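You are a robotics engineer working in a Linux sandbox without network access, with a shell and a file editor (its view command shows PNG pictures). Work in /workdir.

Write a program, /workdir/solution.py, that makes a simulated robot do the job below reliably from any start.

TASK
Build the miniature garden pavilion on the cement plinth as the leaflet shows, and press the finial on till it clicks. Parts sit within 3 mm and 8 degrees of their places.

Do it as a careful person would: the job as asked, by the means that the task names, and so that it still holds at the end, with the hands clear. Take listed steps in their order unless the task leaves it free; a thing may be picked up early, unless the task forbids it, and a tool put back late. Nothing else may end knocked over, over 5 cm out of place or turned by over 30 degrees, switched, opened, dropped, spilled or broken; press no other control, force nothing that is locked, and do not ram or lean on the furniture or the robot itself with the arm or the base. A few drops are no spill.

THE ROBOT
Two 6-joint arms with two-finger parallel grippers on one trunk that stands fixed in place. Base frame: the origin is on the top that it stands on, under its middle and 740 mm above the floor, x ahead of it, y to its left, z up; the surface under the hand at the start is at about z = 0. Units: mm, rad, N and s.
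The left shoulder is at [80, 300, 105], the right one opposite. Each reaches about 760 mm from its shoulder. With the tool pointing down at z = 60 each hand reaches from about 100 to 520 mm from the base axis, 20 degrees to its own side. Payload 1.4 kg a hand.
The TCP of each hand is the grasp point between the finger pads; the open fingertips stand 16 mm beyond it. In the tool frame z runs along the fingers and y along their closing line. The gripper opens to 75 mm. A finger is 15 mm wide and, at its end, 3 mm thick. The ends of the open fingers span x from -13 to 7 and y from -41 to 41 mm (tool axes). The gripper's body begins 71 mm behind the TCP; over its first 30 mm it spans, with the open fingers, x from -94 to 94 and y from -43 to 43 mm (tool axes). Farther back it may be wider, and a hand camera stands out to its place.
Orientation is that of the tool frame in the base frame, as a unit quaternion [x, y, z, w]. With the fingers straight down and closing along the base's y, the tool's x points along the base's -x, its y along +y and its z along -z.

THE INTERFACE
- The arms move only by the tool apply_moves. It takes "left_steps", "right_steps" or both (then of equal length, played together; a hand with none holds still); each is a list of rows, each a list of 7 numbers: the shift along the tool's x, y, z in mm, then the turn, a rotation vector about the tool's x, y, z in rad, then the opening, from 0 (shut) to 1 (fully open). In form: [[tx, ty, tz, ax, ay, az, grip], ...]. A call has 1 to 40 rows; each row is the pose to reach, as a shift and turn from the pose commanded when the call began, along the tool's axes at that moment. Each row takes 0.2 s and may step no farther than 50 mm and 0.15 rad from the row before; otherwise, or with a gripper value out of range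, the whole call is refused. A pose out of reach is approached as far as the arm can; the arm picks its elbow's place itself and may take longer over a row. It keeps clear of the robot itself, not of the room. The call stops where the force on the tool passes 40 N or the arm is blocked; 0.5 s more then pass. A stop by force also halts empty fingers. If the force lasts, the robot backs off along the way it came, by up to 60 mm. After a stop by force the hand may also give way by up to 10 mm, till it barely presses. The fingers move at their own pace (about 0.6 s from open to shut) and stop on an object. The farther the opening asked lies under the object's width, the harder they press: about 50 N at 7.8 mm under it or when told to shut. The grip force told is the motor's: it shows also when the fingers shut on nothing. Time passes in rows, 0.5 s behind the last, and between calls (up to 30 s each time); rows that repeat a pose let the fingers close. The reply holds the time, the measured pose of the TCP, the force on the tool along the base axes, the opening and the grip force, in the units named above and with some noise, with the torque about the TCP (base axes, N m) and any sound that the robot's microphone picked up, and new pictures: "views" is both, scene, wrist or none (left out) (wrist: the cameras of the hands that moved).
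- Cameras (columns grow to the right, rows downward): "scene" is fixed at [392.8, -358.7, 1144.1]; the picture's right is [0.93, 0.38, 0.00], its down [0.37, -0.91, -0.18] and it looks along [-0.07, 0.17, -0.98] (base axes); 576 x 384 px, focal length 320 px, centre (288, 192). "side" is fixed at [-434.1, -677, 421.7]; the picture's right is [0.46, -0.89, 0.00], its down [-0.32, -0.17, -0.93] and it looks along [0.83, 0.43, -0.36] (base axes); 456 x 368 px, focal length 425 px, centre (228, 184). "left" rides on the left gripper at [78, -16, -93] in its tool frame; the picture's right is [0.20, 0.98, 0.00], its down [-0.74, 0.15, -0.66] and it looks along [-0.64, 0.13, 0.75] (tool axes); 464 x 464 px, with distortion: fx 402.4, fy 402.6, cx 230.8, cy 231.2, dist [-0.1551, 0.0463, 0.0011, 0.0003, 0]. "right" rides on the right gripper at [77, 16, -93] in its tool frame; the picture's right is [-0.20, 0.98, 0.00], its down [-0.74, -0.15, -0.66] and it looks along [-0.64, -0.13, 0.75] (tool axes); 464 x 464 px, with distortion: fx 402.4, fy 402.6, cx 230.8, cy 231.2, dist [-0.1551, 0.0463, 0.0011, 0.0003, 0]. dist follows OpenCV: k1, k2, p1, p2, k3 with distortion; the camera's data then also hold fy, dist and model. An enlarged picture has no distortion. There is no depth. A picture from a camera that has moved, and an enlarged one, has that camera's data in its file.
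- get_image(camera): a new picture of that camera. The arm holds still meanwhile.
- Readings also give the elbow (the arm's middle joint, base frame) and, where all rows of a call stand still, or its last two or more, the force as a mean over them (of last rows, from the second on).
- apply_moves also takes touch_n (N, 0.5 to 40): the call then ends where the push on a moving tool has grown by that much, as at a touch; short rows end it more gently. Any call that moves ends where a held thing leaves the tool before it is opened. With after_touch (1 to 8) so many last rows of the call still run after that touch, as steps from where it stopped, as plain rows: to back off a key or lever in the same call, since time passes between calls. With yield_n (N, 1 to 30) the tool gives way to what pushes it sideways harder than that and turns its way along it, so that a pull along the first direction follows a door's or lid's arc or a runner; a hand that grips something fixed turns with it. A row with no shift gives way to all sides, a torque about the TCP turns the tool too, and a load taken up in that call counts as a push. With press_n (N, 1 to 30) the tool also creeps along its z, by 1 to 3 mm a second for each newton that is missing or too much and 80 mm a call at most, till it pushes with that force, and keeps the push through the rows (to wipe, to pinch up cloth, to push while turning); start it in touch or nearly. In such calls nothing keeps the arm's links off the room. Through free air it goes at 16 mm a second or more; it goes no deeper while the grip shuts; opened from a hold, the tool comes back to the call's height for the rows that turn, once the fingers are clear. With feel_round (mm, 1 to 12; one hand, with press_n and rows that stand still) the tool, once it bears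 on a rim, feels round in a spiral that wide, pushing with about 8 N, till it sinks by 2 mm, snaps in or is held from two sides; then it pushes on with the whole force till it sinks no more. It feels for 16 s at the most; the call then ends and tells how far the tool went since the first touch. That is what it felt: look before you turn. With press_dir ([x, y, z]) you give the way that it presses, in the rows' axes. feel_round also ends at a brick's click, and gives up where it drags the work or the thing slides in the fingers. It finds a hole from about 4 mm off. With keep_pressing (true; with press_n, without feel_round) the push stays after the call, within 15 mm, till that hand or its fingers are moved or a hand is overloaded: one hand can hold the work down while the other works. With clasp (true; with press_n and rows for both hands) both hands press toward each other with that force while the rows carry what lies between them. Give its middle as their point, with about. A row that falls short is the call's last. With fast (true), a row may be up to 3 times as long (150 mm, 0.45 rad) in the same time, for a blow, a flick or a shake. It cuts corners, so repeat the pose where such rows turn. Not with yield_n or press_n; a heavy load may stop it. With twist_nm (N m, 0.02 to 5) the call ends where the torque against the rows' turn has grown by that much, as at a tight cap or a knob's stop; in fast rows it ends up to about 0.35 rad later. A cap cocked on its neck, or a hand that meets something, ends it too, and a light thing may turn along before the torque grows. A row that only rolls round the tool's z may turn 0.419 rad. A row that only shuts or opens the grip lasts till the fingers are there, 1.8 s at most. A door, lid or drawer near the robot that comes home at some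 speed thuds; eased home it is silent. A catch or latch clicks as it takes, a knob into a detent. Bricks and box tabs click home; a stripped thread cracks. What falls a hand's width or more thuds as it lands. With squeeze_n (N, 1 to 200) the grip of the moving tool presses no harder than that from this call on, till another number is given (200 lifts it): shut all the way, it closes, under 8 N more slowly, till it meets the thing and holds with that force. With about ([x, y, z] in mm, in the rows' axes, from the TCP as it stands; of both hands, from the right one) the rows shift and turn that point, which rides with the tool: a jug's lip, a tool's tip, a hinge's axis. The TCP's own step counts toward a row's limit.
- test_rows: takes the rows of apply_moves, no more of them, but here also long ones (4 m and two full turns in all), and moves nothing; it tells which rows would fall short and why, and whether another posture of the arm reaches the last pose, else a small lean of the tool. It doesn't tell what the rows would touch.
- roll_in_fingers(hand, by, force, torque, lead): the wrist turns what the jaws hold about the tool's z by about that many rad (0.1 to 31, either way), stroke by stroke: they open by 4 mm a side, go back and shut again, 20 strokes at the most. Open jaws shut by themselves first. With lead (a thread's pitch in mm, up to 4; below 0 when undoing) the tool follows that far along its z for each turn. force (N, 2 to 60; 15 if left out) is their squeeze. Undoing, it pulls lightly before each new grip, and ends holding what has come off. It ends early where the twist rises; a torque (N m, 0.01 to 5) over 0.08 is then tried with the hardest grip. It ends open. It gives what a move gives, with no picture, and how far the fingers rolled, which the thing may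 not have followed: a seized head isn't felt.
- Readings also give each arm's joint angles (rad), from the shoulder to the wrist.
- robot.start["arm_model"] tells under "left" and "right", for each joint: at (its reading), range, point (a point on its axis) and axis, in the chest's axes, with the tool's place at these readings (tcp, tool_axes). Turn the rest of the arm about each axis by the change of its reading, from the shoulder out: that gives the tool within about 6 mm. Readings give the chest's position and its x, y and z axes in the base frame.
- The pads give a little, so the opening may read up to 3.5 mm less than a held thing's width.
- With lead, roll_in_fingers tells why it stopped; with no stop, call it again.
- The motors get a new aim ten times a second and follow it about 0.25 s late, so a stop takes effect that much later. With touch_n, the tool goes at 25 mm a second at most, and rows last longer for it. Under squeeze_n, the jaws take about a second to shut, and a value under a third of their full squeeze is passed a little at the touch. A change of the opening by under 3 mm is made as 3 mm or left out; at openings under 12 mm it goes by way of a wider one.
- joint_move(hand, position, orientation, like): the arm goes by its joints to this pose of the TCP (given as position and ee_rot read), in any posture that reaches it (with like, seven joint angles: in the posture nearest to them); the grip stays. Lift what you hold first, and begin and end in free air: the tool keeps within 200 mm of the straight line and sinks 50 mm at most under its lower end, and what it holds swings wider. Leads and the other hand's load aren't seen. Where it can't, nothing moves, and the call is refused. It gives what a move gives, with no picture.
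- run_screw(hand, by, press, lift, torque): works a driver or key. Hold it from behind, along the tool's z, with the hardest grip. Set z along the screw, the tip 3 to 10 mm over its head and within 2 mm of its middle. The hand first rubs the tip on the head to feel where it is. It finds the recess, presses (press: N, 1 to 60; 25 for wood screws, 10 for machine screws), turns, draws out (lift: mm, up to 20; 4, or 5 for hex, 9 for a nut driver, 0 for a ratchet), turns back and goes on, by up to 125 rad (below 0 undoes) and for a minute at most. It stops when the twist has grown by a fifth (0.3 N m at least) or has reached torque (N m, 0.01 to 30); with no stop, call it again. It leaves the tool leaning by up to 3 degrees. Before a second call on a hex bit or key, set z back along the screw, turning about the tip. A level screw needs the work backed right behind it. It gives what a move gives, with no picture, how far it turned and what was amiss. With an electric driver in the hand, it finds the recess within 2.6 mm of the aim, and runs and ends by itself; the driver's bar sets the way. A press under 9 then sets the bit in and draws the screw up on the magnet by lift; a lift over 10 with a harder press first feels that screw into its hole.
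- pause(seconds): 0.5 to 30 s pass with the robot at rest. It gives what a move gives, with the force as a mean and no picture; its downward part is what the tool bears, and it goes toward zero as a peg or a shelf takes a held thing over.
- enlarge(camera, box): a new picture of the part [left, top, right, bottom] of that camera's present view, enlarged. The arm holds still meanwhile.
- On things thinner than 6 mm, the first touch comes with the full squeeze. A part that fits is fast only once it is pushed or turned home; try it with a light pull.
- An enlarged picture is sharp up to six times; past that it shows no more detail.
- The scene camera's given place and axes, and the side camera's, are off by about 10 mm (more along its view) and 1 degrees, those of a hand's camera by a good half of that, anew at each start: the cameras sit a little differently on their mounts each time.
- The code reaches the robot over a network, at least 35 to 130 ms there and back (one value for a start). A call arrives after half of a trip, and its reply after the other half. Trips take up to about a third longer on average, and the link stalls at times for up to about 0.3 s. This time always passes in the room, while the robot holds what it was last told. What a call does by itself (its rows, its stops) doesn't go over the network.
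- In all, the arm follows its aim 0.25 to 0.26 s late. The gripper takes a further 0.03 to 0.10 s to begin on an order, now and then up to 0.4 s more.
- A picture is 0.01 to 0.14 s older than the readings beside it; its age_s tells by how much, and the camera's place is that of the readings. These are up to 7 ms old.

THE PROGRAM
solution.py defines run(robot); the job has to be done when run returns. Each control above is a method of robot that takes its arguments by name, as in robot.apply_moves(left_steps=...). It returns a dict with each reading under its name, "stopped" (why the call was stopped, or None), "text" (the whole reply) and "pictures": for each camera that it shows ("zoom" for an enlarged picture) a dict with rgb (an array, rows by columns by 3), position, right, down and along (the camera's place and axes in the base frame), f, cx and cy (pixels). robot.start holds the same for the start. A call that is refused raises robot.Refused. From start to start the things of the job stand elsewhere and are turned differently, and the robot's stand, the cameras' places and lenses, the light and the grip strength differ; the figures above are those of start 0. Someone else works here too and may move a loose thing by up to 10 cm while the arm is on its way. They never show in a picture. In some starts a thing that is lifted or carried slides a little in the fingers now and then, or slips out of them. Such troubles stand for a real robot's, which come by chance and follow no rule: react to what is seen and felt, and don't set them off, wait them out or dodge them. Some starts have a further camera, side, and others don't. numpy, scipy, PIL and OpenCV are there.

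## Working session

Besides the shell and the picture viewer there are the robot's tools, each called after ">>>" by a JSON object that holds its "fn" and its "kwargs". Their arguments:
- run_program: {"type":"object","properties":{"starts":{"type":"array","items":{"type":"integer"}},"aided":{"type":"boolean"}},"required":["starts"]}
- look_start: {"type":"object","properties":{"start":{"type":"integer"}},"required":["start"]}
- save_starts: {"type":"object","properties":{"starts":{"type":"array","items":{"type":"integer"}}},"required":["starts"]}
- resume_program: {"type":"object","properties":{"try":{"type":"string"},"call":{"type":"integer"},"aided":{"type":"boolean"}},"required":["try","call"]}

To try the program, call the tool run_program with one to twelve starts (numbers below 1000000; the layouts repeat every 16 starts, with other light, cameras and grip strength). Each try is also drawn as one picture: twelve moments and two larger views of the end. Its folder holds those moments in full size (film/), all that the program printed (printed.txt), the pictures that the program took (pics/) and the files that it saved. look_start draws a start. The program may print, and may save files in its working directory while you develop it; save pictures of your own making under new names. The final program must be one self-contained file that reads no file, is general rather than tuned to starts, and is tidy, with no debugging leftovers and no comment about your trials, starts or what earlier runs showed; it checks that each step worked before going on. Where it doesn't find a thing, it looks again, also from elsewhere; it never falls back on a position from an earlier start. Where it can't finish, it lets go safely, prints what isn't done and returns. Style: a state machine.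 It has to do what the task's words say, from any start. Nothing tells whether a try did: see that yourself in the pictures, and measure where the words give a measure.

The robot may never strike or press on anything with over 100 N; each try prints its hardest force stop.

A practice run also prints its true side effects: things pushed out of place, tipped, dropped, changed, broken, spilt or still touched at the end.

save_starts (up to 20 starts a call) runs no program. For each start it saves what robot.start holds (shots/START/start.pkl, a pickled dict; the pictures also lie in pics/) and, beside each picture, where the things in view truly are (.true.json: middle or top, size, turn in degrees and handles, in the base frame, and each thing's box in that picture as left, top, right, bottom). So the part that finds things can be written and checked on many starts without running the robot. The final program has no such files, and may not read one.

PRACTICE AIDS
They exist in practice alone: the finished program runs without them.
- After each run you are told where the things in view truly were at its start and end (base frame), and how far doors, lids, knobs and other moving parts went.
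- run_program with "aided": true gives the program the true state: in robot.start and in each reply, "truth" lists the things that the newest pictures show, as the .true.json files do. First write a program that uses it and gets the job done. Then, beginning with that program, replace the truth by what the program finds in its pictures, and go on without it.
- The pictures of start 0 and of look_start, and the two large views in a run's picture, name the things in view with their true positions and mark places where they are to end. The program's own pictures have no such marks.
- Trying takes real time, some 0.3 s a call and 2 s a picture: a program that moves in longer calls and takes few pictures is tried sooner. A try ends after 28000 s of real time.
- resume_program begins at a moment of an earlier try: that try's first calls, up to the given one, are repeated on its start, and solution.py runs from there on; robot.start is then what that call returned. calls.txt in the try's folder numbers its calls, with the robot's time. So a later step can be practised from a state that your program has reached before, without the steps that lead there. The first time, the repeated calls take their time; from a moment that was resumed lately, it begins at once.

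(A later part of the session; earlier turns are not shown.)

```bash
cd /workdir && cat src/30_belief.py src/35_vision.py
```

```text
# ----------------------------------------------------------------------------
# What is known of all poses: one Kalman filter over a tree of frames.
# ----------------------------------------------------------------------------

class Frame:
    def __init__(self, belief, parent, local, covariance):
        self.belief, self.block = belief, slice(len(belief.cov), len(belief.cov) + len(covariance))
        belief.frames.append(self)
        belief.cov = np.pad(belief.cov, (0, len(covariance)))
        self.reset(parent, local, covariance)

    def reset(self, parent, local, covariance):
        self.parent, self.local = parent, local
        self.belief.cov[self.block] = self.belief.cov[:, self.block] = 0
        self.loosen(covariance)

    def loosen(self, covariance):
        self.belief.cov[self.block, self.block] += covariance

    def fade(self, keep, covariance):
        """Lets an offset that wanders with this covariance drift back toward nothing."""
        self.local = nudge(np.eye(4), keep * gap(np.eye(4), self.local))
        self.belief.cov[self.block] *= keep
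        self.belief.cov[:, self.block] *= keep
        self.loosen((1 - keep ** 2) * covariance)

    def change(self, by):
        self.local = nudge(self.local, by)

    def own_rates(self):
        return np.eye(6)

    @property
    def T(self):
        return self.local if self.parent is None else self.parent.T @ self.local

    def rates(self, seen_from=None):
        """How the pose changes with the filter's state."""
        J = np.zeros((6, len(self.belief.cov)))
        J[:, self.block] = self.own_rates()
        if self.parent is not None:
            J += adjoint(inverse(self.local)) @ self.parent.rates()
        if seen_from is not None:
            J -= adjoint(inverse(self.T) @ seen_from.T) @ seen_from.rates()
        return J

    def covariance(self, seen_from=None):
        J = self.rates(seen_from)
        return J @ self.belief.cov @ J.T + 1e-10 * np.eye(6)

    def hang_on(self, parent):
        """From now on the frame moves with another parent."""
        A = np.eye(len(self.belief.cov))
        A[self.block] = self.rates(parent)
        self.belief.cov = A @ self.belief.cov @ A.T
        self.parent, self.local = parent, self.T if parent is None else inverse(parent.T) @ self.T


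class Belief:
    def __init__(self):
        self.frames, self.cov = [], np.zeros((0, 0))

    def learn(self, frame, seen_from, T, information, pull=np.zeros(6), floor=np.zeros((6, 6))):
        """Takes in a measurement of a pose, given as its information and gradient at T, plus a floor of noise."""
        total = np.zeros(len(self.cov))
        for _ in range(3):
            J = frame.rates(seen_from)
            now = frame.T if seen_from is None else inverse(seen_from.T) @ frame.T
            cross = self.cov @ J.T
            gain = cross @ np.linalg.inv(np.eye(6) + information @ (floor + J @ cross))
            step = gain @ (pull + information @ (gap(now, T) + J @ total)) - total
            total += step
            for each in self.frames:
                each.change(step[each.block])
        self.cov = self.cov - gain @ information @ cross.T
        self.cov = (self.cov + self.cov.T) / 2


class Thing(Frame):
    """A thing of the job. place: where it has been built in; known: whether it is where it is believed to be;
    sunk: how far it has to be lifted straight up to come free."""

    def __init__(self, belief, kind):
        super().__init__(belief, None, np.eye(4), spread(0, 0))
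        self.kind, self.shape, self.place, self.known, self.sunk = kind, kind.shape, None, False, 0

    @property
    def middle(self):
        return carry(self.T, self.shape.middle)


# ----------------------------------------------------------------------------
# Vision: a shape's pose is found by laying its edges on those of a picture.
# ----------------------------------------------------------------------------

def told_pose(picture):
    return pose(nearest_rotation(np.array([picture[k] for k in ("right", "down", "along")], float).T), picture["position"])


class View:
    """A picture without distortion, taken from the frame camera."""
    MARGIN = 60

    def __init__(self, picture, camera):
        self.camera, self.f, self.centre = camera, picture["f"], np.array([picture["cx"], picture["cy"]]) - 0.5
        self.rgb = np.ascontiguousarray(picture["rgb"])
        self.size = np.array(self.rgb.shape[1::-1])
        self.image = cv2.GaussianBlur(np.log(self.rgb.astype(np.float32) + 25), (0, 0), 0.8)
        self.grain = float(np.median(np.linalg.norm(self.image[2::3, ::3] - self.image[:-2:3, ::3], axis=2))) / 2
        self._coarse, self._masks = {}, {}

    @cached_property
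    def colours(self):
        """Each pixel's hue in degrees, its saturation and its brightness."""
        rgb = cv2.GaussianBlur(self.rgb.astype(np.float32), (0, 0), 0.8)
        red, green, blue = cv2.split(np.log(rgb + 8))
        saturation, hue = cv2.cartToPolar(red - green - 0.01, green - blue - 0.06, angleInDegrees=True)
        return hue, saturation, rgb[..., 1]

    def mask(self, colour):
        if colour not in self._masks:
            self._masks[colour] = colour.mask(self).astype(np.float32)
        return self._masks[colour]

    def project(self, points):
        """The pixels of points that are given in the camera's frame."""
        return points[..., :2] / np.maximum(points[..., 2:], 1.0) * self.f + self.centre

    def at(self, image, points):
        """What an image of this view holds at these points of the room; 0 outside of it."""
        pixels = self.project(carry(inverse(self.camera.T), np.atleast_2d(points))).astype(np.float32)
        pixels = pixels.reshape(len(pixels), -1, 2)
        return cv2.remap(image, pixels, None, cv2.INTER_LINEAR).reshape(np.shape(points)[:-1])

    def contains(self, pixels, border=4):
        return ((pixels > border) & (pixels < self.size - 1 - border)).all(-1)

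    def edge_offsets(self, pixels, normals, reach):
        """For each pixel: how far along its normal edges of the same direction lie, and how sure each is."""
        steps = np.arange(-reach - 2, reach + 3)
        along = normals[:, ::-1] * [1, -1]
        strips = []
        for side in -2, 0, 2:
            at = (pixels[:, None] + normals[:, None] * steps[:, None] + side * along[:, None]).astype(np.float32)
            strips.append(cv2.remap(self.image, at[..., 0], at[..., 1], cv2.INTER_LINEAR, borderMode=cv2.BORDER_REPLICATE))
        mean = sum(strips) / 3
        across = np.linalg.norm(mean[:, 2:] - mean[:, :-2], axis=2) / 2
        lengthwise = np.linalg.norm(strips[2] - strips[0], axis=2)[:, 2:-2] / 4
        a, b, c = across[:, :-2], across[:, 1:-1], across[:, 2:]
        floor = 0.005 + 1.2 * self.grain
        peak = (b >= a) & (b > c) & (b > floor) & (lengthwise < 0.5 * b + self.grain)
        offsets = steps[2:-2] + np.clip(0.5 * (a - c) / np.minimum(a - 2 * b + c, -1e-9), -1, 1)
        return offsets, np.where(peak, np.minimum(np.sqrt(b / (5 * floor)), 1), 0)

    def coarse_edges(self, shrink):
        """Smooth maps of the edges in 12 directions, on a grid that is shrink pixels wide."""
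        if shrink not in self._coarse:
            small = cv2.resize(self.image, None, fx=1 / shrink, fy=1 / shrink, interpolation=cv2.INTER_AREA)
            gx, gy = cv2.Sobel(small, cv2.CV_32F, 1, 0) / 8, cv2.Sobel(small, cv2.CV_32F, 0, 1) / 8
            maps = []
            for a in np.arange(12) * np.pi / 12:
                across = np.linalg.norm(gx * np.cos(a) + gy * np.sin(a), axis=2)
                along = np.linalg.norm(gy * np.cos(a) - gx * np.sin(a), axis=2)
                edge = np.sqrt(np.clip((across - 1.5 * along - 0.5 * self.grain) / 0.08, 0, 1))
                maps.append(cv2.GaussianBlur(edge, (0, 0), 0.8) - 0.7 * cv2.GaussianBlur(edge, (0, 0), 4))
            self._coarse[shrink] = np.pad(np.array(maps, np.float32), [(0, 0)] + [(self.MARGIN, self.MARGIN)] * 2)
        return self._coarse[shrink]


class Sight:
    """A shape in a view. T: its pose in the camera's frame, expected with this covariance.
    beside, before: (shape, pose, halo) of what may hide it, in its own frame and in the camera's."""
    EDGE_NOISE = 1.5

    def __init__(self, view, shape, T, covariance, beside=(), before=()):
        self.view, self.shape, self.beside, self.before = view, shape, beside, before
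        self.T, self.expected, self.covariance, self.firmness = T, T, covariance, np.linalg.inv(covariance)

    def showing(self, points):
        """Which of these points of the shape the camera can see."""
        back, seen = inverse(self.T), carry(self.T, points)
        keep = np.flatnonzero(self.view.contains(self.view.project(seen)) & (seen[:, 2] > 15))
        covers = [(self.shape, np.eye(4), -0.12), *self.beside] + [(s, back @ T, halo) for s, T, halo in self.before]
        for shape, T, halo in covers:
            into = inverse(T)
            keep = keep[~shape.hides(carry(into, points[keep]), carry(into, back[:3, 3]), halo)]
        return keep

    def sample(self, step=5.0):
        """Spreads points over the edges that show."""
        lines = self.shape.edges(inverse(self.T)[:3, 3])
        ends = self.view.project(carry(self.T, lines))
        span = np.linalg.norm(ends[:, 1] - ends[:, 0], axis=1) + 1e-9
        marks = np.r_[0, np.cumsum(np.minimum(span, 1500) * (carry(self.T, lines)[..., 2] > 15).all(1))]
        at = np.arange(step / 2, marks[-1], step)
        line = np.searchsorted(marks, at) - 1
        points = lines[line, 0] + (lines[line, 1] - lines[line, 0]) * ((at - marks[line]) / np.diff(marks)[line])[:, None]
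        keep = self.showing(points)
        self.points = points[keep]
        self.normals = ((ends[:, 1] - ends[:, 0]) / span[:, None])[line[keep], ::-1] * [-1, 1]
        return len(keep)

    def pixels(self):
        return self.view.project(carry(self.T, self.points))

    def rates(self, directions):
        """How the points move along these picture directions as the pose changes."""
        Q = carry(self.T, self.points)
        g = np.c_[directions, -(directions * Q[:, :2]).sum(1) / Q[:, 2]] * self.view.f / Q[:, 2:] @ self.T[:3, :3]
        return np.c_[g, np.cross(self.points, g)]

    def refine(self, widths):
        """Fits the pose to ever nearer edges. support: the share of the shape's edges that the picture bears out."""
        self.support, self.information, self.pull = 0.0, np.zeros((6, 6)), np.zeros(6)
        for width in widths:
            if self.sample() < 6:
                return
            start, rows = self.pixels(), np.arange(len(self.points))
            offsets, sureness = self.view.edge_offsets(start, self.normals, int(2.5 * width) + 1)
            for last in False, False, False, False, True:
                left = offsets - ((self.pixels() - start) * self.normals).sum(1)[:, None]
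                weights = sureness / (1 + (left / width) ** 2) ** 2
                best, J = weights.argmax(1), self.rates(self.normals)
                weighted = J.T * weights[rows, best] / max(self.EDGE_NOISE, width) ** 2
                self.information, self.pull = weighted @ J, weighted @ left[rows, best]
                if not last:
                    self.T = nudge(self.T, np.linalg.solve(self.information + self.firmness,
                                                           self.pull + self.firmness @ gap(self.T, self.expected)))
            self.support = float((sureness / (1 + (left / 1.6) ** 2) ** 2).max(1).mean())

    @property
    def strain(self):
        off = gap(self.expected, self.T)
        return float(off @ self.firmness @ off)

    def shares(self, colour):
        """How much of what faces the camera is in sight, and how much of that has this colour."""
        skin = self.shape.skin
        seen = skin[self.showing(skin)]
        if len(seen) < 3:
            return 0.0, 0.0
        facing = (~self.shape.hides(skin, inverse(self.T)[:3, 3])).sum()
        return len(seen) / facing, float(self.view.at(self.view.mask(colour), carry(self.view.camera.T @ self.T, seen)).mean())

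    def is_of(self, colour):
        """Whether the shape is there: by its edges alone, or by them and its colour."""
        return self.merit > 0.62 or self.merit > 0.45 and self.shares(colour)[1] > 0.2

    def apartness(self, colour):
        """How much of what lies right around the shape has another colour."""
        outline = cv2.convexHull(self.view.project(carry(self.T, self.shape.corners)).astype(np.int32))
        ring = cv2.fillConvexPoly(cv2.polylines(np.zeros(self.view.size[::-1], np.uint8), [outline], True, 1, 16), outline, 0)
        return 1 - cv2.mean(self.view.mask(colour), ring)[0]

    def guesses(self, draws):
        """Poses that lay the shape's edges on edges of the picture, each with its score, the best first."""
        if self.sample(7.0) < 8:
            return []
        keep = np.linspace(0, len(self.points) - 1, min(len(self.points), 200)).astype(int)
        self.points, self.normals = self.points[keep], self.normals[keep]
        pixels, C = self.pixels(), self.covariance
        J = np.stack([self.rates(np.tile(d, (len(keep), 1))) for d in np.eye(2)], 1)
        slide = J.mean(0)
        S = slide @ C @ slide.T + np.eye(2)
        gain = C @ slide.T @ np.linalg.inv(S)
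        shrink = 3 if np.ptp(pixels, axis=0).max() > 130 else 2
        reach = np.minimum(np.ceil(3 * np.sqrt(np.diag(S)) / shrink), View.MARGIN - 2).astype(int) + 1
        grid = np.stack(np.meshgrid(*[np.arange(-r, r + 1) for r in reach]), -1)
        unlikely = 0.004 * np.einsum("...i,ij,...j", grid * shrink, np.linalg.inv(S), grid * shrink)
        windows = np.lib.stride_tricks.sliding_window_view(self.view.coarse_edges(shrink), grid.shape[:2], axis=(1, 2))
        layer = np.round(np.arctan2(self.normals[:, 1], self.normals[:, 0]) * 12 / np.pi).astype(int) % 12
        random, root, found = np.random.default_rng(0), np.linalg.cholesky(C), []
        for k in range(draws):
            later = k > draws // 2
            change = (found[k % 5][1] if later else 0) + root @ random.normal(size=6) * (0.4 if later else 1.1) * (k > 0)
            change -= gain @ slide @ change
            cells = np.round((pixels + J @ change + 0.5) / shrink - 0.5).astype(int) + View.MARGIN - reach
            cells = np.clip(cells, 0, np.array(windows.shape[2:0:-1]) - 1)
            score = windows[layer, cells[:, 1], cells[:, 0]].mean(0) - unlikely
            best = np.unravel_index(score.argmax(), score.shape)
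            found = sorted(found + [(score[best], change + gain @ (grid[best] * shrink))], key=lambda each: -each[0])
        chosen = []
        for score, change in found:
            if all(((J @ (change - other)) ** 2).sum(1).mean() > 9 for _, other in chosen):
                chosen.append((score, change))
        return [(score, nudge(self.T, change)) for score, change in chosen]

    def blur(self):
        """By how many pixels the edges may lie off where they are expected."""
        J = self.rates(self.normals)
        return np.sqrt(np.einsum("ni,ij,nj->", J, self.covariance, J) / len(J))

    @property
    def merit(self):
        return self.support * min(len(self.points) / 12, 1) - 0.003 * self.strain

    def search(self, count=3, draws=50):
        """Finds the pose, from as far as it may be."""
        if self.sample() >= 6 and self.blur() > 1.5:
            tried = []
            for self.T in [self.T] + [T for _, T in self.guesses(draws)[:count]]:
                self.refine((4.0, 2.2, 1.2))
                tried.append((self.merit, self.T))
            self.T = max(tried, key=lambda each: each[0])[1]
        self.refine((1.8, 1.2))
        return self


def mosaic(whole, tiles, zoom):
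    """One sharp picture from enlarged tiles, each matched in brightness to the whole picture."""
    size = tuple(zoom * np.array(whole["rgb"].shape[1::-1]))
    plain = cv2.resize(whole["rgb"], size, interpolation=cv2.INTER_CUBIC)
    sharp = dict(whole, rgb=plain.copy(), **{key: whole[key] * zoom for key in ("f", "cx", "cy")})
    for tile in tiles:
        scale = sharp["f"] / tile["f"]
        M = np.c_[scale * np.eye(2), [sharp[c] - 0.5 - scale * (tile[c] - 0.5) for c in ("cx", "cy")]]
        laid = cv2.warpAffine(tile["rgb"], M, size, flags=cv2.INTER_CUBIC, borderMode=cv2.BORDER_REPLICATE)
        inside = cv2.warpAffine(np.ones(tile["rgb"].shape[:2], np.uint8), M, size, flags=cv2.INTER_NEAREST) > 0
        gain = np.median((plain[inside][::7] + 1.0) / (laid[inside][::7] + 1.0))
        sharp["rgb"][inside] = np.clip(laid[inside] * gain, 0, 255)
    return sharp
```

```bash
cd /workdir && cat src/40_chain.py src/45_arm.py src/50_room.py
```

```text
# ----------------------------------------------------------------------------
# The arm's build: its joints, and the room that it and its gripper take up.
# ----------------------------------------------------------------------------

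JOINTS = [0, 1, 3, 4, 5, 6]
SHOULDER, ELBOW = 1, 2
FULL_GAP = 75.0
PAD = np.array([0.0, 0.0, 12.0])


def tool_axes(heading, tilt):
    """Fingers down with the camera behind, then tilted forward, then turned to this heading."""
    return spin(Z, heading) @ spin(-Y, tilt) @ np.diag([-1.0, 1.0, -1.0])


class Chain:
    """One upright joint, three that swing in one plane and a wrist whose two axes meet."""

    def __init__(self, start, side):
        model = start["arm_model"][side]
        self.limits = np.array(model["range"])[JOINTS]
        self.limits[0] = np.clip(self.limits[0], -115 * DEG, 115 * DEG)
        self.points = np.array(model["point"])[JOINTS] + start["chest position"]
        self.axes = np.array([unit(a) for a in np.array(model["axis"])[JOINTS]])
        zero = self.links(-np.array(model["at"])[JOINTS])
        tool = zero[5] @ pose(np.array(model["tool_axes"]).T, np.array(model["tcp"]) + start["chest position"])
        self.axes = np.array([T[:3, :3] @ a for T, a in zip(zero, self.axes)]).round()
        self.points = np.array([carry(T, p) for T, p in zip(zero, self.points)])
        self.points[:, 1] = self.points[0, 1]
        self.points[3:, 0], self.points[4:, 2] = self.points[3:6:2, 0].mean(), self.points[4:, 2].mean()
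        self.tool = pose(tool[:3, :3].round(), tool[:3, 3])
        self.base, self.wrist = self.points[0], carry(inverse(self.tool), self.points[5])
        forearm = self.points[3] - self.points[2]
        self.crook = np.arctan2(forearm[0], forearm[2])

    def links(self, q):
        """How each link has moved from where it is with all joints at zero."""
        moved = [np.eye(4)]
        for k, (axis, point) in enumerate(zip(self.axes, self.points)):
            R = spin(axis, q[..., k])
            moved.append(moved[-1] @ pose(R, point - R @ point))
        return np.stack(moved[1:], -3)

    def forward(self, q):
        return self.links(q)[..., 5, :, :] @ self.tool

    def jacobian(self, q, point=None):
        """The shift and turn of the TCP, or of another point, for each joint and along the base's axes."""
        links = self.links(q)
        axes = np.einsum("kij,kj->ki", links[:, :3, :3], self.axes)
        points = np.einsum("kij,kj->ki", links[:, :3, :3], self.points) + links[:, :3, 3]
        point = (links[5] @ self.tool)[:3, 3] if point is None else point
        return np.vstack([np.cross(axes, point - points).T, axes.T])

    def weight(self, q):
        """About what torque the arm's own weight puts on each joint, in N m."""
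        links, P = self.links(q), self.points
        masses = [(1, (P[1] + P[2]) / 2, 1.3), (2, (P[2] + P[3]) / 2, 1.1), (3, P[4], 0.45), (4, P[5], 0.4), (5, carry(self.tool, -90 * Z), 0.7)]
        return sum(-0.00981 * kg * self.jacobian(q, carry(links[k], point))[2] * (np.arange(6) <= k) for k, point, kg in masses)

    def solve(self, T):
        """The joint angles for each pose, limits aside; NaN where it is too far."""
        wrist = T[..., :3, :3] @ self.wrist + T[..., :3, 3] - self.base
        bearing, side = np.arctan2(wrist[..., 1], wrist[..., 0]), self.axes[4, 0]
        M = spin(Z, -bearing) @ T[..., :3, :3] @ self.tool[:3, :3].T
        pitch = np.arctan2(side * M[..., 0, 1], side * M[..., 2, 1])
        upper, fore, last = np.linalg.norm(np.diff(self.points[1:5], axis=0), axis=1)
        shoulder = self.points[1] - self.base
        out = np.hypot(wrist[..., 0], wrist[..., 1]) - shoulder[0] - last * np.sin(pitch)
        up = wrist[..., 2] - shoulder[2] - last * np.cos(pitch)
        cosine = (out ** 2 + up ** 2 - upper ** 2 - fore ** 2) / (2 * upper * fore)
        bend = np.arccos(np.where(np.abs(cosine) < 1, cosine, np.nan))
        lean = np.arctan2(out, up) - np.arctan2(fore * np.sin(bend), upper + fore * np.cos(bend))
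        return np.stack([bearing * self.axes[0, 2], lean, bend - self.crook, wrapped(pitch - lean - bend + self.crook),
                         np.arccos(np.clip(M[..., 1, 1], -1, 1)),
                         np.arctan2(side * M[..., 1, 0], -side * M[..., 1, 2])], -1)

    def outreach(self, q):
        """How far the wrist stands out from the upright joint's axis; near that axis the arm would swing wildly."""
        lengths = np.linalg.norm(np.diff(self.points[1:5], axis=0), axis=1)
        leans = np.cumsum(q[..., 1:4], -1) + [0, self.crook, 0]
        return self.points[1, 0] - self.base[0] + np.sin(leans) @ lengths

    def strain(self, q):
        """What a posture costs: little in the middle of the joints' ranges, infinity at their ends."""
        room = np.minimum(q - self.limits[:, 0], self.limits[:, 1] - q) / DEG
        room[..., ELBOW] = np.minimum(room[..., ELBOW], (q[..., ELBOW] + self.crook) / DEG / 2 - 4)
        room[..., 4] = room[..., 4] / 3 - 2
        room = np.nan_to_num(room, nan=-1)
        return np.where(room.min(-1) > 3, (12 / np.maximum(room, 3) ** 1.3).sum(-1), np.inf)

    def bones(self, q):
        """Points along the links, from the shoulder to the gripper's motor; the links are 45 mm thick around them."""
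        links, P = self.links(q), self.points
        motor = carry(self.tool, self.wrist + Z * 50)
        spans = [(1, P[1], P[2], 7), (2, P[2] - 50 * X, P[3], 8), (3, P[3], P[4] - 30 * X, 3), (5, P[5], motor, 2)]
        return np.concatenate([carry(links[..., k, :, :], np.linspace(a, b, n)) for k, a, b, n in spans], -2)


FINGER_FRONT = np.array([(6.3, 0.0, 16), (6.5, 0.8, -11), (6.4, 2.9, -46), (6.4, 3.6, -58)])
FINGER_OUTSIDE = np.array([(6.3, 2.9, 16), (6.5, 7.5, -11), (6.4, 21.9, -46), (6.4, 27, -58)])
FINGER_BACK = np.array([(-4.2, 0, 16), (-17.2, 0.1, 2.5), (-52.6, 2.5, -36), (-94, 3.6, -52)])


@lru_cache(maxsize=None)
def gripper_shape(opening):
    """The fingers, with the edges that the hand's own camera sees, and the body behind them."""
    shape = Shape().filler(rectangle(106, max(90, opening + 56), -41, 0), -101, -56)
    for side in -1, 1:
        front, outside, back = [(line + Y * opening / 2) * [1, side, 1] for line in (FINGER_FRONT, FINGER_OUTSIDE, FINGER_BACK)]
        shape.stroke(np.vstack([outside[2::-1], front[:3]])).stroke(np.vstack([front[:1], back[:3]]))
        for k in range(3):
            shape.solid(front[k:k + 2], outside[k:k + 2], back[k:k + 2], back[k:k + 2] + 3 * side * Y)
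    return shape


@lru_cache(maxsize=None)
def gripper_cloud(opening, camera_side):
    """Points on the gripper and its camera, and for each the least of Room.MARGINS that it has to keep."""
    def along(line, step):
        return np.vstack([np.linspace(a, b, int(length(b - a) / step) + 2) for a, b in zip(line, line[1:])])

    def box(low, high, counts):
        grid = np.stack(np.meshgrid(*map(np.linspace, low, high, counts)), -1).reshape(-1, 3)
        return grid[((grid == low) | (grid == high)).any(1)]

    thick = FINGER_BACK + [[0, 3, 0], [0, 5, 0], [0, 14, 0], [0, 22, 0]]
    lines = [FINGER_FRONT, FINGER_OUTSIDE, FINGER_BACK, thick, (FINGER_FRONT + FINGER_BACK) / 2, (FINGER_OUTSIDE + thick) / 2]
    finger = np.vstack([along(line, 7) for line in lines]) + Y * opening / 2
    body = box((-94, -45, -101), (12, 45, -62), (6, 5, 2))
    camera = np.vstack([carry(pose(spin(Y, -41 * DEG), (88, 0, -106)), box((-17, -17, -17), (17, 17, 17), (3, 3, 3))),
                        along(np.array([(0, 0, -115), (70, 0, -115)]), 18)])
    points = np.vstack([finger, finger * [1, -1, 1], body, camera + Y * 16 * camera_side])
    return points, (np.arange(len(points)) >= 2 * len(finger)).astype(int)


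# ----------------------------------------------------------------------------
# Driving an arm whose joints are soft, stick, and stand off their readings.
# ----------------------------------------------------------------------------

class Trouble(Exception):
    """A step did not go as it should."""


class Joints(Frame):
    """The tool's pose as the joints give it. What is learnt is how far each joint stands from its reading:
    by a fixed angle, by its give under the arm's weight, and by its backlash."""
    USUAL = np.array([[0, 0, 0, 0, 0, 0], [0, 0.04, 0.04, 0.4, 0.4, 0.4], [-0.12, -0.06, -0.06, -0.06, -0.06, -0.06]]) * DEG
    DOUBT = np.array([[1, 1.5, 1.5, 2, 2, 2], [0, 0.05, 0.05, 0.25, 0.25, 0.25], [0.12, 0.08, 0.08, 0.1, 0.1, 0.1]]) * DEG

    def __init__(self, belief, parent, chain):
        super().__init__(belief, parent, np.eye(4), np.diag(self.DOUBT.ravel() ** 2))
        self.chain, self.terms = chain, self.USUAL
        self.read(np.zeros(6), np.zeros(6))

    def read(self, q, drive):
        """drive: which way each motor pulls, from -1 to 1."""
        self.q, self.causes = q, np.array([np.ones(6), self.chain.weight(q), drive])
        self.change(np.zeros(self.terms.size))

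    def change(self, by):
        self.terms = self.terms + by.reshape(self.terms.shape)
        self.offsets = (self.terms * self.causes).sum(0)
        self.local = self.chain.forward(self.q + self.offsets)

    def own_rates(self):
        J = adjoint(pose(self.local[:3, :3].T)) @ self.chain.jacobian(self.q + self.offsets)
        return np.hstack([J * cause for cause in self.causes])


class Arm:
    HOME = np.array([0, -56, 140, -52, 90, 0]) * DEG
    FRICTION = np.array([0.35, 0.85, 1.2, 0.8, 0.7, 0.5]) * DEG
    STIFFNESS = np.array([100, 85, 85, 15, 15, 15]) * 1000.0
    SLACK = spread(0.5, 0.12)

    def __init__(self, robot, belief, side):
        self.robot, self.side, self.camera_side = robot, side, 1 if side == "right" else -1
        self.chain = Chain(robot.start, side)
        about_base = adjoint(pose(p=self.chain.base))
        self.stand = Frame(belief, None, np.eye(4), about_base @ spread((1, 1, 2), (0.9, 0.9, 0.3)) @ about_base.T)
        self.joints = Joints(belief, self.stand, self.chain)
        self.hand = Frame(belief, self.joints, np.eye(4), spread(2, 0.5))
        self.tool = Frame(belief, self.hand, np.eye(4), self.SLACK)
        self.aim, self.opening, self.held = np.array(robot.start[side + "_joint angles"])[JOINTS], FULL_GAP, None
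        self.skew, self.adrift, self.heard = np.zeros(3), False, ""
        self.note(robot.start)
        self.lag = {1: self.FRICTION.copy(), -1: -self.FRICTION}
        self.told_mount = inverse(self.chain.forward(self.q)) @ told_pose(robot.start["pictures"][side])
        self.camera = Frame(belief, self.tool, self.told_mount, spread((2.5, 3.5, 7), 0.3))

    @property
    def q(self):
        return self.joints.q

    def read(self, T):
        """Takes a new reading of the tool's pose; what was known of its slack fades as the joints move."""
        q = self.chain.solve(T)
        moved = np.abs(q - self.q).max() / DEG
        self.tool.fade(np.exp(-moved / 50 - 0.15 * min(moved, 1)), self.SLACK)
        self.joints.read(q, np.clip((self.aim - q) / self.FRICTION, -1, 1))

    def note(self, reply):
        self.reply, self.gap = reply, reply[self.side + "_finger_gap"]
        self.heard += str(reply.get("heard") or "")
        by_joints = self.chain.forward(np.array(reply[self.side + "_joint angles"])[JOINTS])[:3, :3]
        told = Rotation.from_quat(reply[self.side + "_ee_rot"]).as_matrix()
        self.read(pose(nearest_rotation(by_joints + told), reply[self.side + "_position"] + self.skew))

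    def solve(self, T):
        """The joint readings at which the tool truly has the pose T."""
        return self.chain.solve(inverse(self.stand.T) @ T @ inverse(self.hand.local @ self.tool.local)) - self.joints.offsets

    def tool_at(self, q):
        return self.stand.T @ self.chain.forward(q + self.joints.offsets) @ (self.hand.local @ self.tool.local)

    def bones(self, q):
        return carry(self.stand.T, self.chain.bones(q + self.joints.offsets))

    def balls(self, q):
        """Points that fill the arm and its hand, to within 45 mm."""
        hand = np.array([(x, y, z) for x, z in ((0, -10), (-60, -65), (0, -75)) for y in (-40, 40)] + [(75, 0, -100)])
        return np.concatenate([self.bones(q), carry(self.tool_at(q), hand)], -2)

    def picture(self):
        """A view from the hand's camera; enlarging all of it takes the distortion out.
        The camera's place tells the tool's pose best, and skew keeps the other readings in line with it."""
        height, width = self.robot.start["pictures"][self.side]["rgb"].shape[:2]
        picture = self.robot.enlarge(camera=self.side, box=[0, 0, width, height])["pictures"]["zoom"]
        T = told_pose(picture) @ inverse(self.told_mount)
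        self.skew = self.skew + 0.5 * np.clip((T - self.chain.forward(self.q))[:3, 3], -1, 1)
        self.read(T)
        return View(picture, self.camera)

    def play(self, aims, **options):
        """Sends joint aims, one a row; returns why the robot stopped, or None."""
        aims = np.vstack([self.aim, aims])
        tools, rows = self.chain.forward(aims), []
        for k in range(1, len(aims)):
            step = gap(tools[k - 1], tools[k])
            rows += list(np.linspace(aims[k - 1], aims[k], int(max(length(step[:3]) / 45, length(step[3:]) / 0.135)) + 2)[1:])
        for first in range(0, len(rows), 40):
            batch, origin = np.array(rows[first:first + 40]), self.chain.forward(self.aim)
            steps = [[*gap(origin, T).tolist(), self.opening / FULL_GAP] for T in self.chain.forward(batch)]
            reply, self.aim = self.robot.apply_moves(**{self.side + "_steps": steps}, **options), batch[-1]
            self.note(reply)
            if self.reply["stopped"]:
                self.aim = self.q
                return self.reply["stopped"]

    def follow(self, path, pace=40.0, rest=2, **options):
        """Follows a joint path at pace mm a row, aiming ahead of each joint by as much as it is known to lag."""
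        path = np.vstack([self.q, path])
        steps = np.maximum(np.linalg.norm(np.diff(self.chain.forward(path)[:, :3, 3], axis=0), axis=1),
                           np.abs(np.diff(path, axis=0)).max(1) * 400)
        marks = np.r_[0, np.cumsum(steps + 1e-6)]
        at = np.linspace(0, marks[-1], int(marks[-1] / pace) + 2)
        path = np.stack([np.interp(at, marks, joint) for joint in path.T], 1)
        aims, ways, run = [], np.zeros(6), np.zeros(6)
        for before, q in zip(path, path[1:]):
            now = np.where(np.abs(q - before) > 0.04 * DEG, np.sign(q - before), ways)
            ways, run = now, np.where(now == ways, run, 0) + np.abs(q - before)
            aims.append(q + (self.lag[1] * (1 + ways) + self.lag[-1] * (1 - ways)) / 2)
        stopped = self.play(aims + aims[-1:] * rest, **options)
        if rest and not stopped and not self.adrift:
            for way, lag in self.lag.items():
                moved = (ways == way) & (run > 0.6 * DEG)
                lag += 0.4 * moved * np.clip(self.aim - self.q - lag, -0.8 * DEG, 0.8 * DEG)
        return stopped

    def move(self, path, pace=40.0, rest=2):
        """Follows a path that should be free."""
        stopped = self.follow(path, pace, rest)
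        if stopped:
            raise Trouble(f"the {self.side} arm was stopped: {stopped}")

    def run_up(self, goal):
        """Comes to a posture with all joints from the same side each time, so that their lag repeats."""
        J = self.chain.jacobian(goal)[:3]
        backs = np.array([(a, -1.3, b, c, d, 1) for a in (-0.7, 0.7) for b in (-1, 1) for c in (-1, 1) for d in (-1, 1)]) * DEG
        shifts = backs @ J.T
        back = backs[(np.linalg.norm(shifts[:, :2], axis=1) + 3 * np.maximum(7 - shifts[:, 2], 0)).argmin()]
        self.move([goal + back], 6, 0)
        self.move([goal], 3, 4)

    def jump(self, q):
        """Goes to a posture by the robot's own means, which also sets its aim for certain."""
        T = self.chain.forward(q)
        self.note(self.robot.joint_move(hand=self.side, position=T[:3, 3].tolist(), like=np.insert(q, 2, 0).tolist(),
                                        orientation=Rotation.from_matrix(T[:3, :3]).as_quat().tolist()))
        self.aim, self.adrift = q, False

    def anchor(self):
        """In free air: sets the robot's aim anew if it may have come apart from the one that is kept here."""
        if self.adrift or (np.abs(self.aim - self.q) > self.FRICTION + 2.2 * DEG).any():
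            self.jump(self.q)
            self.lag = {1: self.FRICTION.copy(), -1: -self.FRICTION}

    def push_down(self, force, **options):
        """Lets the robot press the tool straight down with this force."""
        rows = [[0, 0, 0, 0, 0, 0, self.opening / FULL_GAP]] * 5
        self.note(self.robot.apply_moves(**{self.side + "_steps": rows}, press_n=force, press_dir=(-self.tool.T[2, :3]).tolist(), **options))
        self.aim, self.adrift = self.q, True

    def lean(self, point, force):
        """How far the aim has to lie beyond the joints for the tool to put this force on a point."""
        return force @ self.chain.jacobian(self.q + self.joints.offsets, point)[:3] / self.STIFFNESS

    def relax(self):
        """Aims at where the arm is, so that it neither pushes nor moves when the fingers open."""
        while (np.abs(self.aim - self.q) > self.FRICTION + 3 * DEG).any() and not self.play([(self.aim + self.q) / 2] * 3):
            pass
        self.play([self.q + (self.lag[1] + self.lag[-1]) / 2] * 2)

    def grip(self, opening):
        self.opening = opening
        self.play([self.aim] * 3)


# ----------------------------------------------------------------------------
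# Planning: a height map of what stands on the table, and ways that keep clear of it.
# ----------------------------------------------------------------------------

class Room:
    """bodies: (shape, pose) pairs; bounds: the part of the room that the arms keep to; spheres: the other arm."""
    CELL, ORIGIN, SIZE = 2.0, np.array([-400.0, -1000.0]), (660, 1000)
    MARGINS = np.array([2, 6, 12, 20, 32, 46, 52, 60, 70])
    FLOOR, LINK = -1.0, 5
    COSTS = np.array([np.inf, 3.0, 1.0, 0.25, 0.0])

    def __init__(self, bodies, bounds, spheres):
        self.spheres = spheres
        self.top = np.full(self.SIZE, 900.0, np.float32)
        low, high = self.cells(np.array(bounds))
        self.top[low[0]:high[0], low[1]:high[1]] = self.FLOOR
        for shape, T in bodies:
            for corners, faces in zip(shape.solids, shape.faces):
                self.paint(carry(T, corners), faces @ inverse(T))
        maps, grown, steps = [], self.top, 0
        for margin in self.MARGINS:
            while steps * self.CELL < margin:
                grown = cv2.dilate(grown, cv2.getStructuringElement((cv2.MORPH_RECT, cv2.MORPH_CROSS, cv2.MORPH_CROSS)[steps % 3], (3, 3)))
                steps += 1
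            maps.append(grown + (0.75 * margin - 0.5))
        self.maps = np.array(maps, np.float32)

    def cells(self, points):
        return np.clip(((points[..., :2] - self.ORIGIN) / self.CELL + 0.5).astype(int), 0, np.array(self.SIZE) - 1)

    def paint(self, corners, faces):
        low, high = self.cells(corners.min(0)), self.cells(corners.max(0)) + 1
        grid = np.stack(np.mgrid[low[0]:high[0], low[1]:high[1]], -1) * self.CELL + self.ORIGIN
        slope = np.where(np.abs(faces[:, 2]) < 1e-3, 1e-3, faces[:, 2])
        z = -(grid @ faces[:, :2].T + faces[:, 3] - 0.05) / slope
        top, bottom = z[..., slope > 0].min(-1), z[..., slope < 0].max(-1)
        patch = self.top[low[0]:high[0], low[1]:high[1]]
        np.maximum(patch, np.where(top >= bottom, top, self.FLOOR), out=patch)

    def freedom(self, points, grades):
        """For each set of points: 0 if one is closer than its margin, up to 4 if all keep three margins more."""
        cells = self.cells(points)
        cells = cells[..., 0] * self.SIZE[1] + cells[..., 1] + grades * self.top.size
        return sum((points[..., 2] > self.maps.take(cells + k * self.top.size)).all(-1).astype(int) for k in range(4))

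    def cost(self, arm, q, opening, load=None):
        """What each posture costs for coming near things, the other arm or the arm itself."""
        points, grades = gripper_cloud(round(opening), arm.camera_side)
        if load is not None:
            points, grades = np.vstack([points, load]), np.r_[grades, np.zeros(len(load), int)]
        points, bones = carry(arm.tool_at(q), points), arm.bones(q)
        freedom = np.minimum(self.freedom(points, grades), self.freedom(bones[..., 3:, :], self.LINK))
        coarse = np.concatenate([points[..., 5::12, :], points[..., grades > 0, :][..., -32::3, :]], -2)
        own = np.linalg.norm(coarse[..., None, :] - bones[..., None, :9, :], axis=-1).min((-1, -2)) - 50
        other = np.linalg.norm(np.concatenate([coarse, bones], -2)[..., None, :] - self.spheres, axis=-1).min((-1, -2)) - 105
        clearance = np.min([own, other, arm.chain.outreach(q) - 40], 0)
        return self.COSTS[np.minimum(freedom, np.clip(clearance // 8 + 1, 0, 4).astype(int))]


def rising(arm, tools, straight):
    """Joint paths away from tool poses: straight up, then by the shoulder alone, which is always in reach."""
    column = arm.solve(shifted(tools[..., None, :, :], Z * np.linspace(0, straight, int(straight / 14) + 2)[:, None]))
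    lever = np.linalg.norm(tools[..., :2, 3] - arm.chain.base[:2], axis=-1)
    swing = np.array([10, 22, 36, 52]) / np.maximum(lever[..., None], 250)
    return np.concatenate([column, column[..., -1:, :] - swing[..., None] * np.eye(6)[SHOULDER]], -2)


def approach_costs(arm, room, tools, straight, opening):
    """What it costs to bring the tool down to each of these poses, and away again."""
    paths = rising(arm, tools, straight)
    costs = arm.chain.strain(paths).max(-1)
    for pick in slice(0, 1), slice(1, None):
        open_ = np.isfinite(costs)
        if open_.any():
            costs[open_] += room.cost(arm, paths[open_][:, pick], opening).mean(-1)
    return costs


def route(arm, room, goal, load=None):
    """A joint path through free air from where the arm is to goal, or None."""
    def through(*stops):
        stops = [arm.q, *stops, goal]
        legs = [np.linspace(a, b, int(np.abs(b - a).max() / (1.6 * DEG)) + 2)[1:] for a, b in zip(stops, stops[1:])]
        path = np.vstack(legs)
        costs = room.cost(arm, path, arm.opening, load)
        leaving = np.logical_and.accumulate(~np.isfinite(costs)) & (np.arange(len(path)) < 4)
        return np.where(leaving, 10, costs).sum() + 0.03 * len(path), path

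    def raised(q, degrees):
        return np.clip(q - np.eye(6)[SHOULDER] * degrees * DEG, *(arm.chain.limits + [0.08, -0.08]).T)

    tries = [through()]
    for first, last in (5, 5), (12, 12), (22, 22), (35, 35), (10, 35), (35, 10), (55, 55):
        if min(cost for cost, _ in tries) > 0.03 * len(tries[0][1]) + 1.2:
            tries.append(through(raised(arm.q, first), raised(goal, last)))
    random = np.random.default_rng(0)
    if not np.isfinite(min(cost for cost, _ in tries)):
        tries.append(through(raised(arm.q, 10), np.r_[arm.q[0], arm.HOME[1:]], np.r_[goal[0], arm.HOME[1:]], raised(goal, 10)))
    for _ in range(60):
        if not np.isfinite(min(cost for cost, _ in tries)):
            middle = raised((arm.q + goal + arm.HOME) / 3 + random.normal(size=6) * 0.4, 0)
            tries.append(through(raised(arm.q, random.uniform(0, 30)), middle, raised(goal, random.uniform(0, 30))))
    cost, path = min(tries, key=lambda each: each[0])
    return path if np.isfinite(cost) else None


def viewpoints(arm, room, point, nearest, farthest, count):
    """Postures, as unlike each other as may be, in which the hand's camera looks at a point from well clear of things."""
    random, mount = np.random.default_rng(int(arm.reply["t"])), arm.camera.local
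    bearing = np.arctan2(*(point - arm.chain.base)[1::-1])
    R = tool_axes(bearing + random.uniform(-60, 60, 150) * DEG, random.uniform(-25, 50, 150) * DEG)
    tools = pose(R, point - R @ mount[:3, 3] - R @ mount[:3, 2] * random.uniform(nearest, farthest, (150, 1)))
    costs = approach_costs(arm, room, shifted(tools, -Z * 40), 0, FULL_GAP) + arm.chain.strain(arm.solve(tools))
    postures = arm.solve(tools[np.argsort(costs)[:min(np.isfinite(costs).sum(), 8 * count)]])
    chosen = list(postures[:1])
    while 0 < len(chosen) < count:
        chosen.append(postures[np.linalg.norm(postures[:, None] - chosen, axis=2).min(1).argmax()])
    return chosen


class Grasp:
    """A pinch at (x, y, z) across a width, with the hand's heading and tilt in degrees, on a part that
    stands upright or lies in one of its other ways. T: the tool's pose in the part's frame."""

    def __init__(self, kind, tilt, x, y, z, heading, width, cost, lying=0):
        R = tool_axes(heading * DEG, tilt * DEG)
        self.T = (inverse(kind.rests[lying]) if lying else np.eye(4)) @ pose(R, np.array([x, y, z]) - R @ PAD)
        self.tilt, self.width, self.cost = tilt, width, cost + (min(abs(tilt - 12), 60) / 40) ** 2 + 3 * (tilt < -40)


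@lru_cache(maxsize=None)
def grasps_of(kind):
    return np.array([Grasp(kind, tilt, *hold) for hold in kind.holds for tilt in range(-120, 121, 10)])


def grasp_costs(arm, room, kind, T, grasps, straight, play):
    """For each of these grasps on a part at T: the cost of its best way in, and the tool's pose for that."""
    tools = kind.equals(T) @ np.array([grasp.T for grasp in grasps]).reshape(-1, 1, 4, 4)
    widths, costs = np.array([grasp.width for grasp in grasps]), np.full(tools.shape[:2], np.inf)
    for width in set(widths):
        some = (widths == width)[:, None] & (tools[..., 2, 2] < 0.3) & (np.abs(tools[..., 2, 1]) < 0.2)
        costs[some] = approach_costs(arm, room, tools[some], straight, min(width + play, FULL_GAP))
    return costs.min(1), tools[np.arange(len(tools)), costs.argmin(1)]
```

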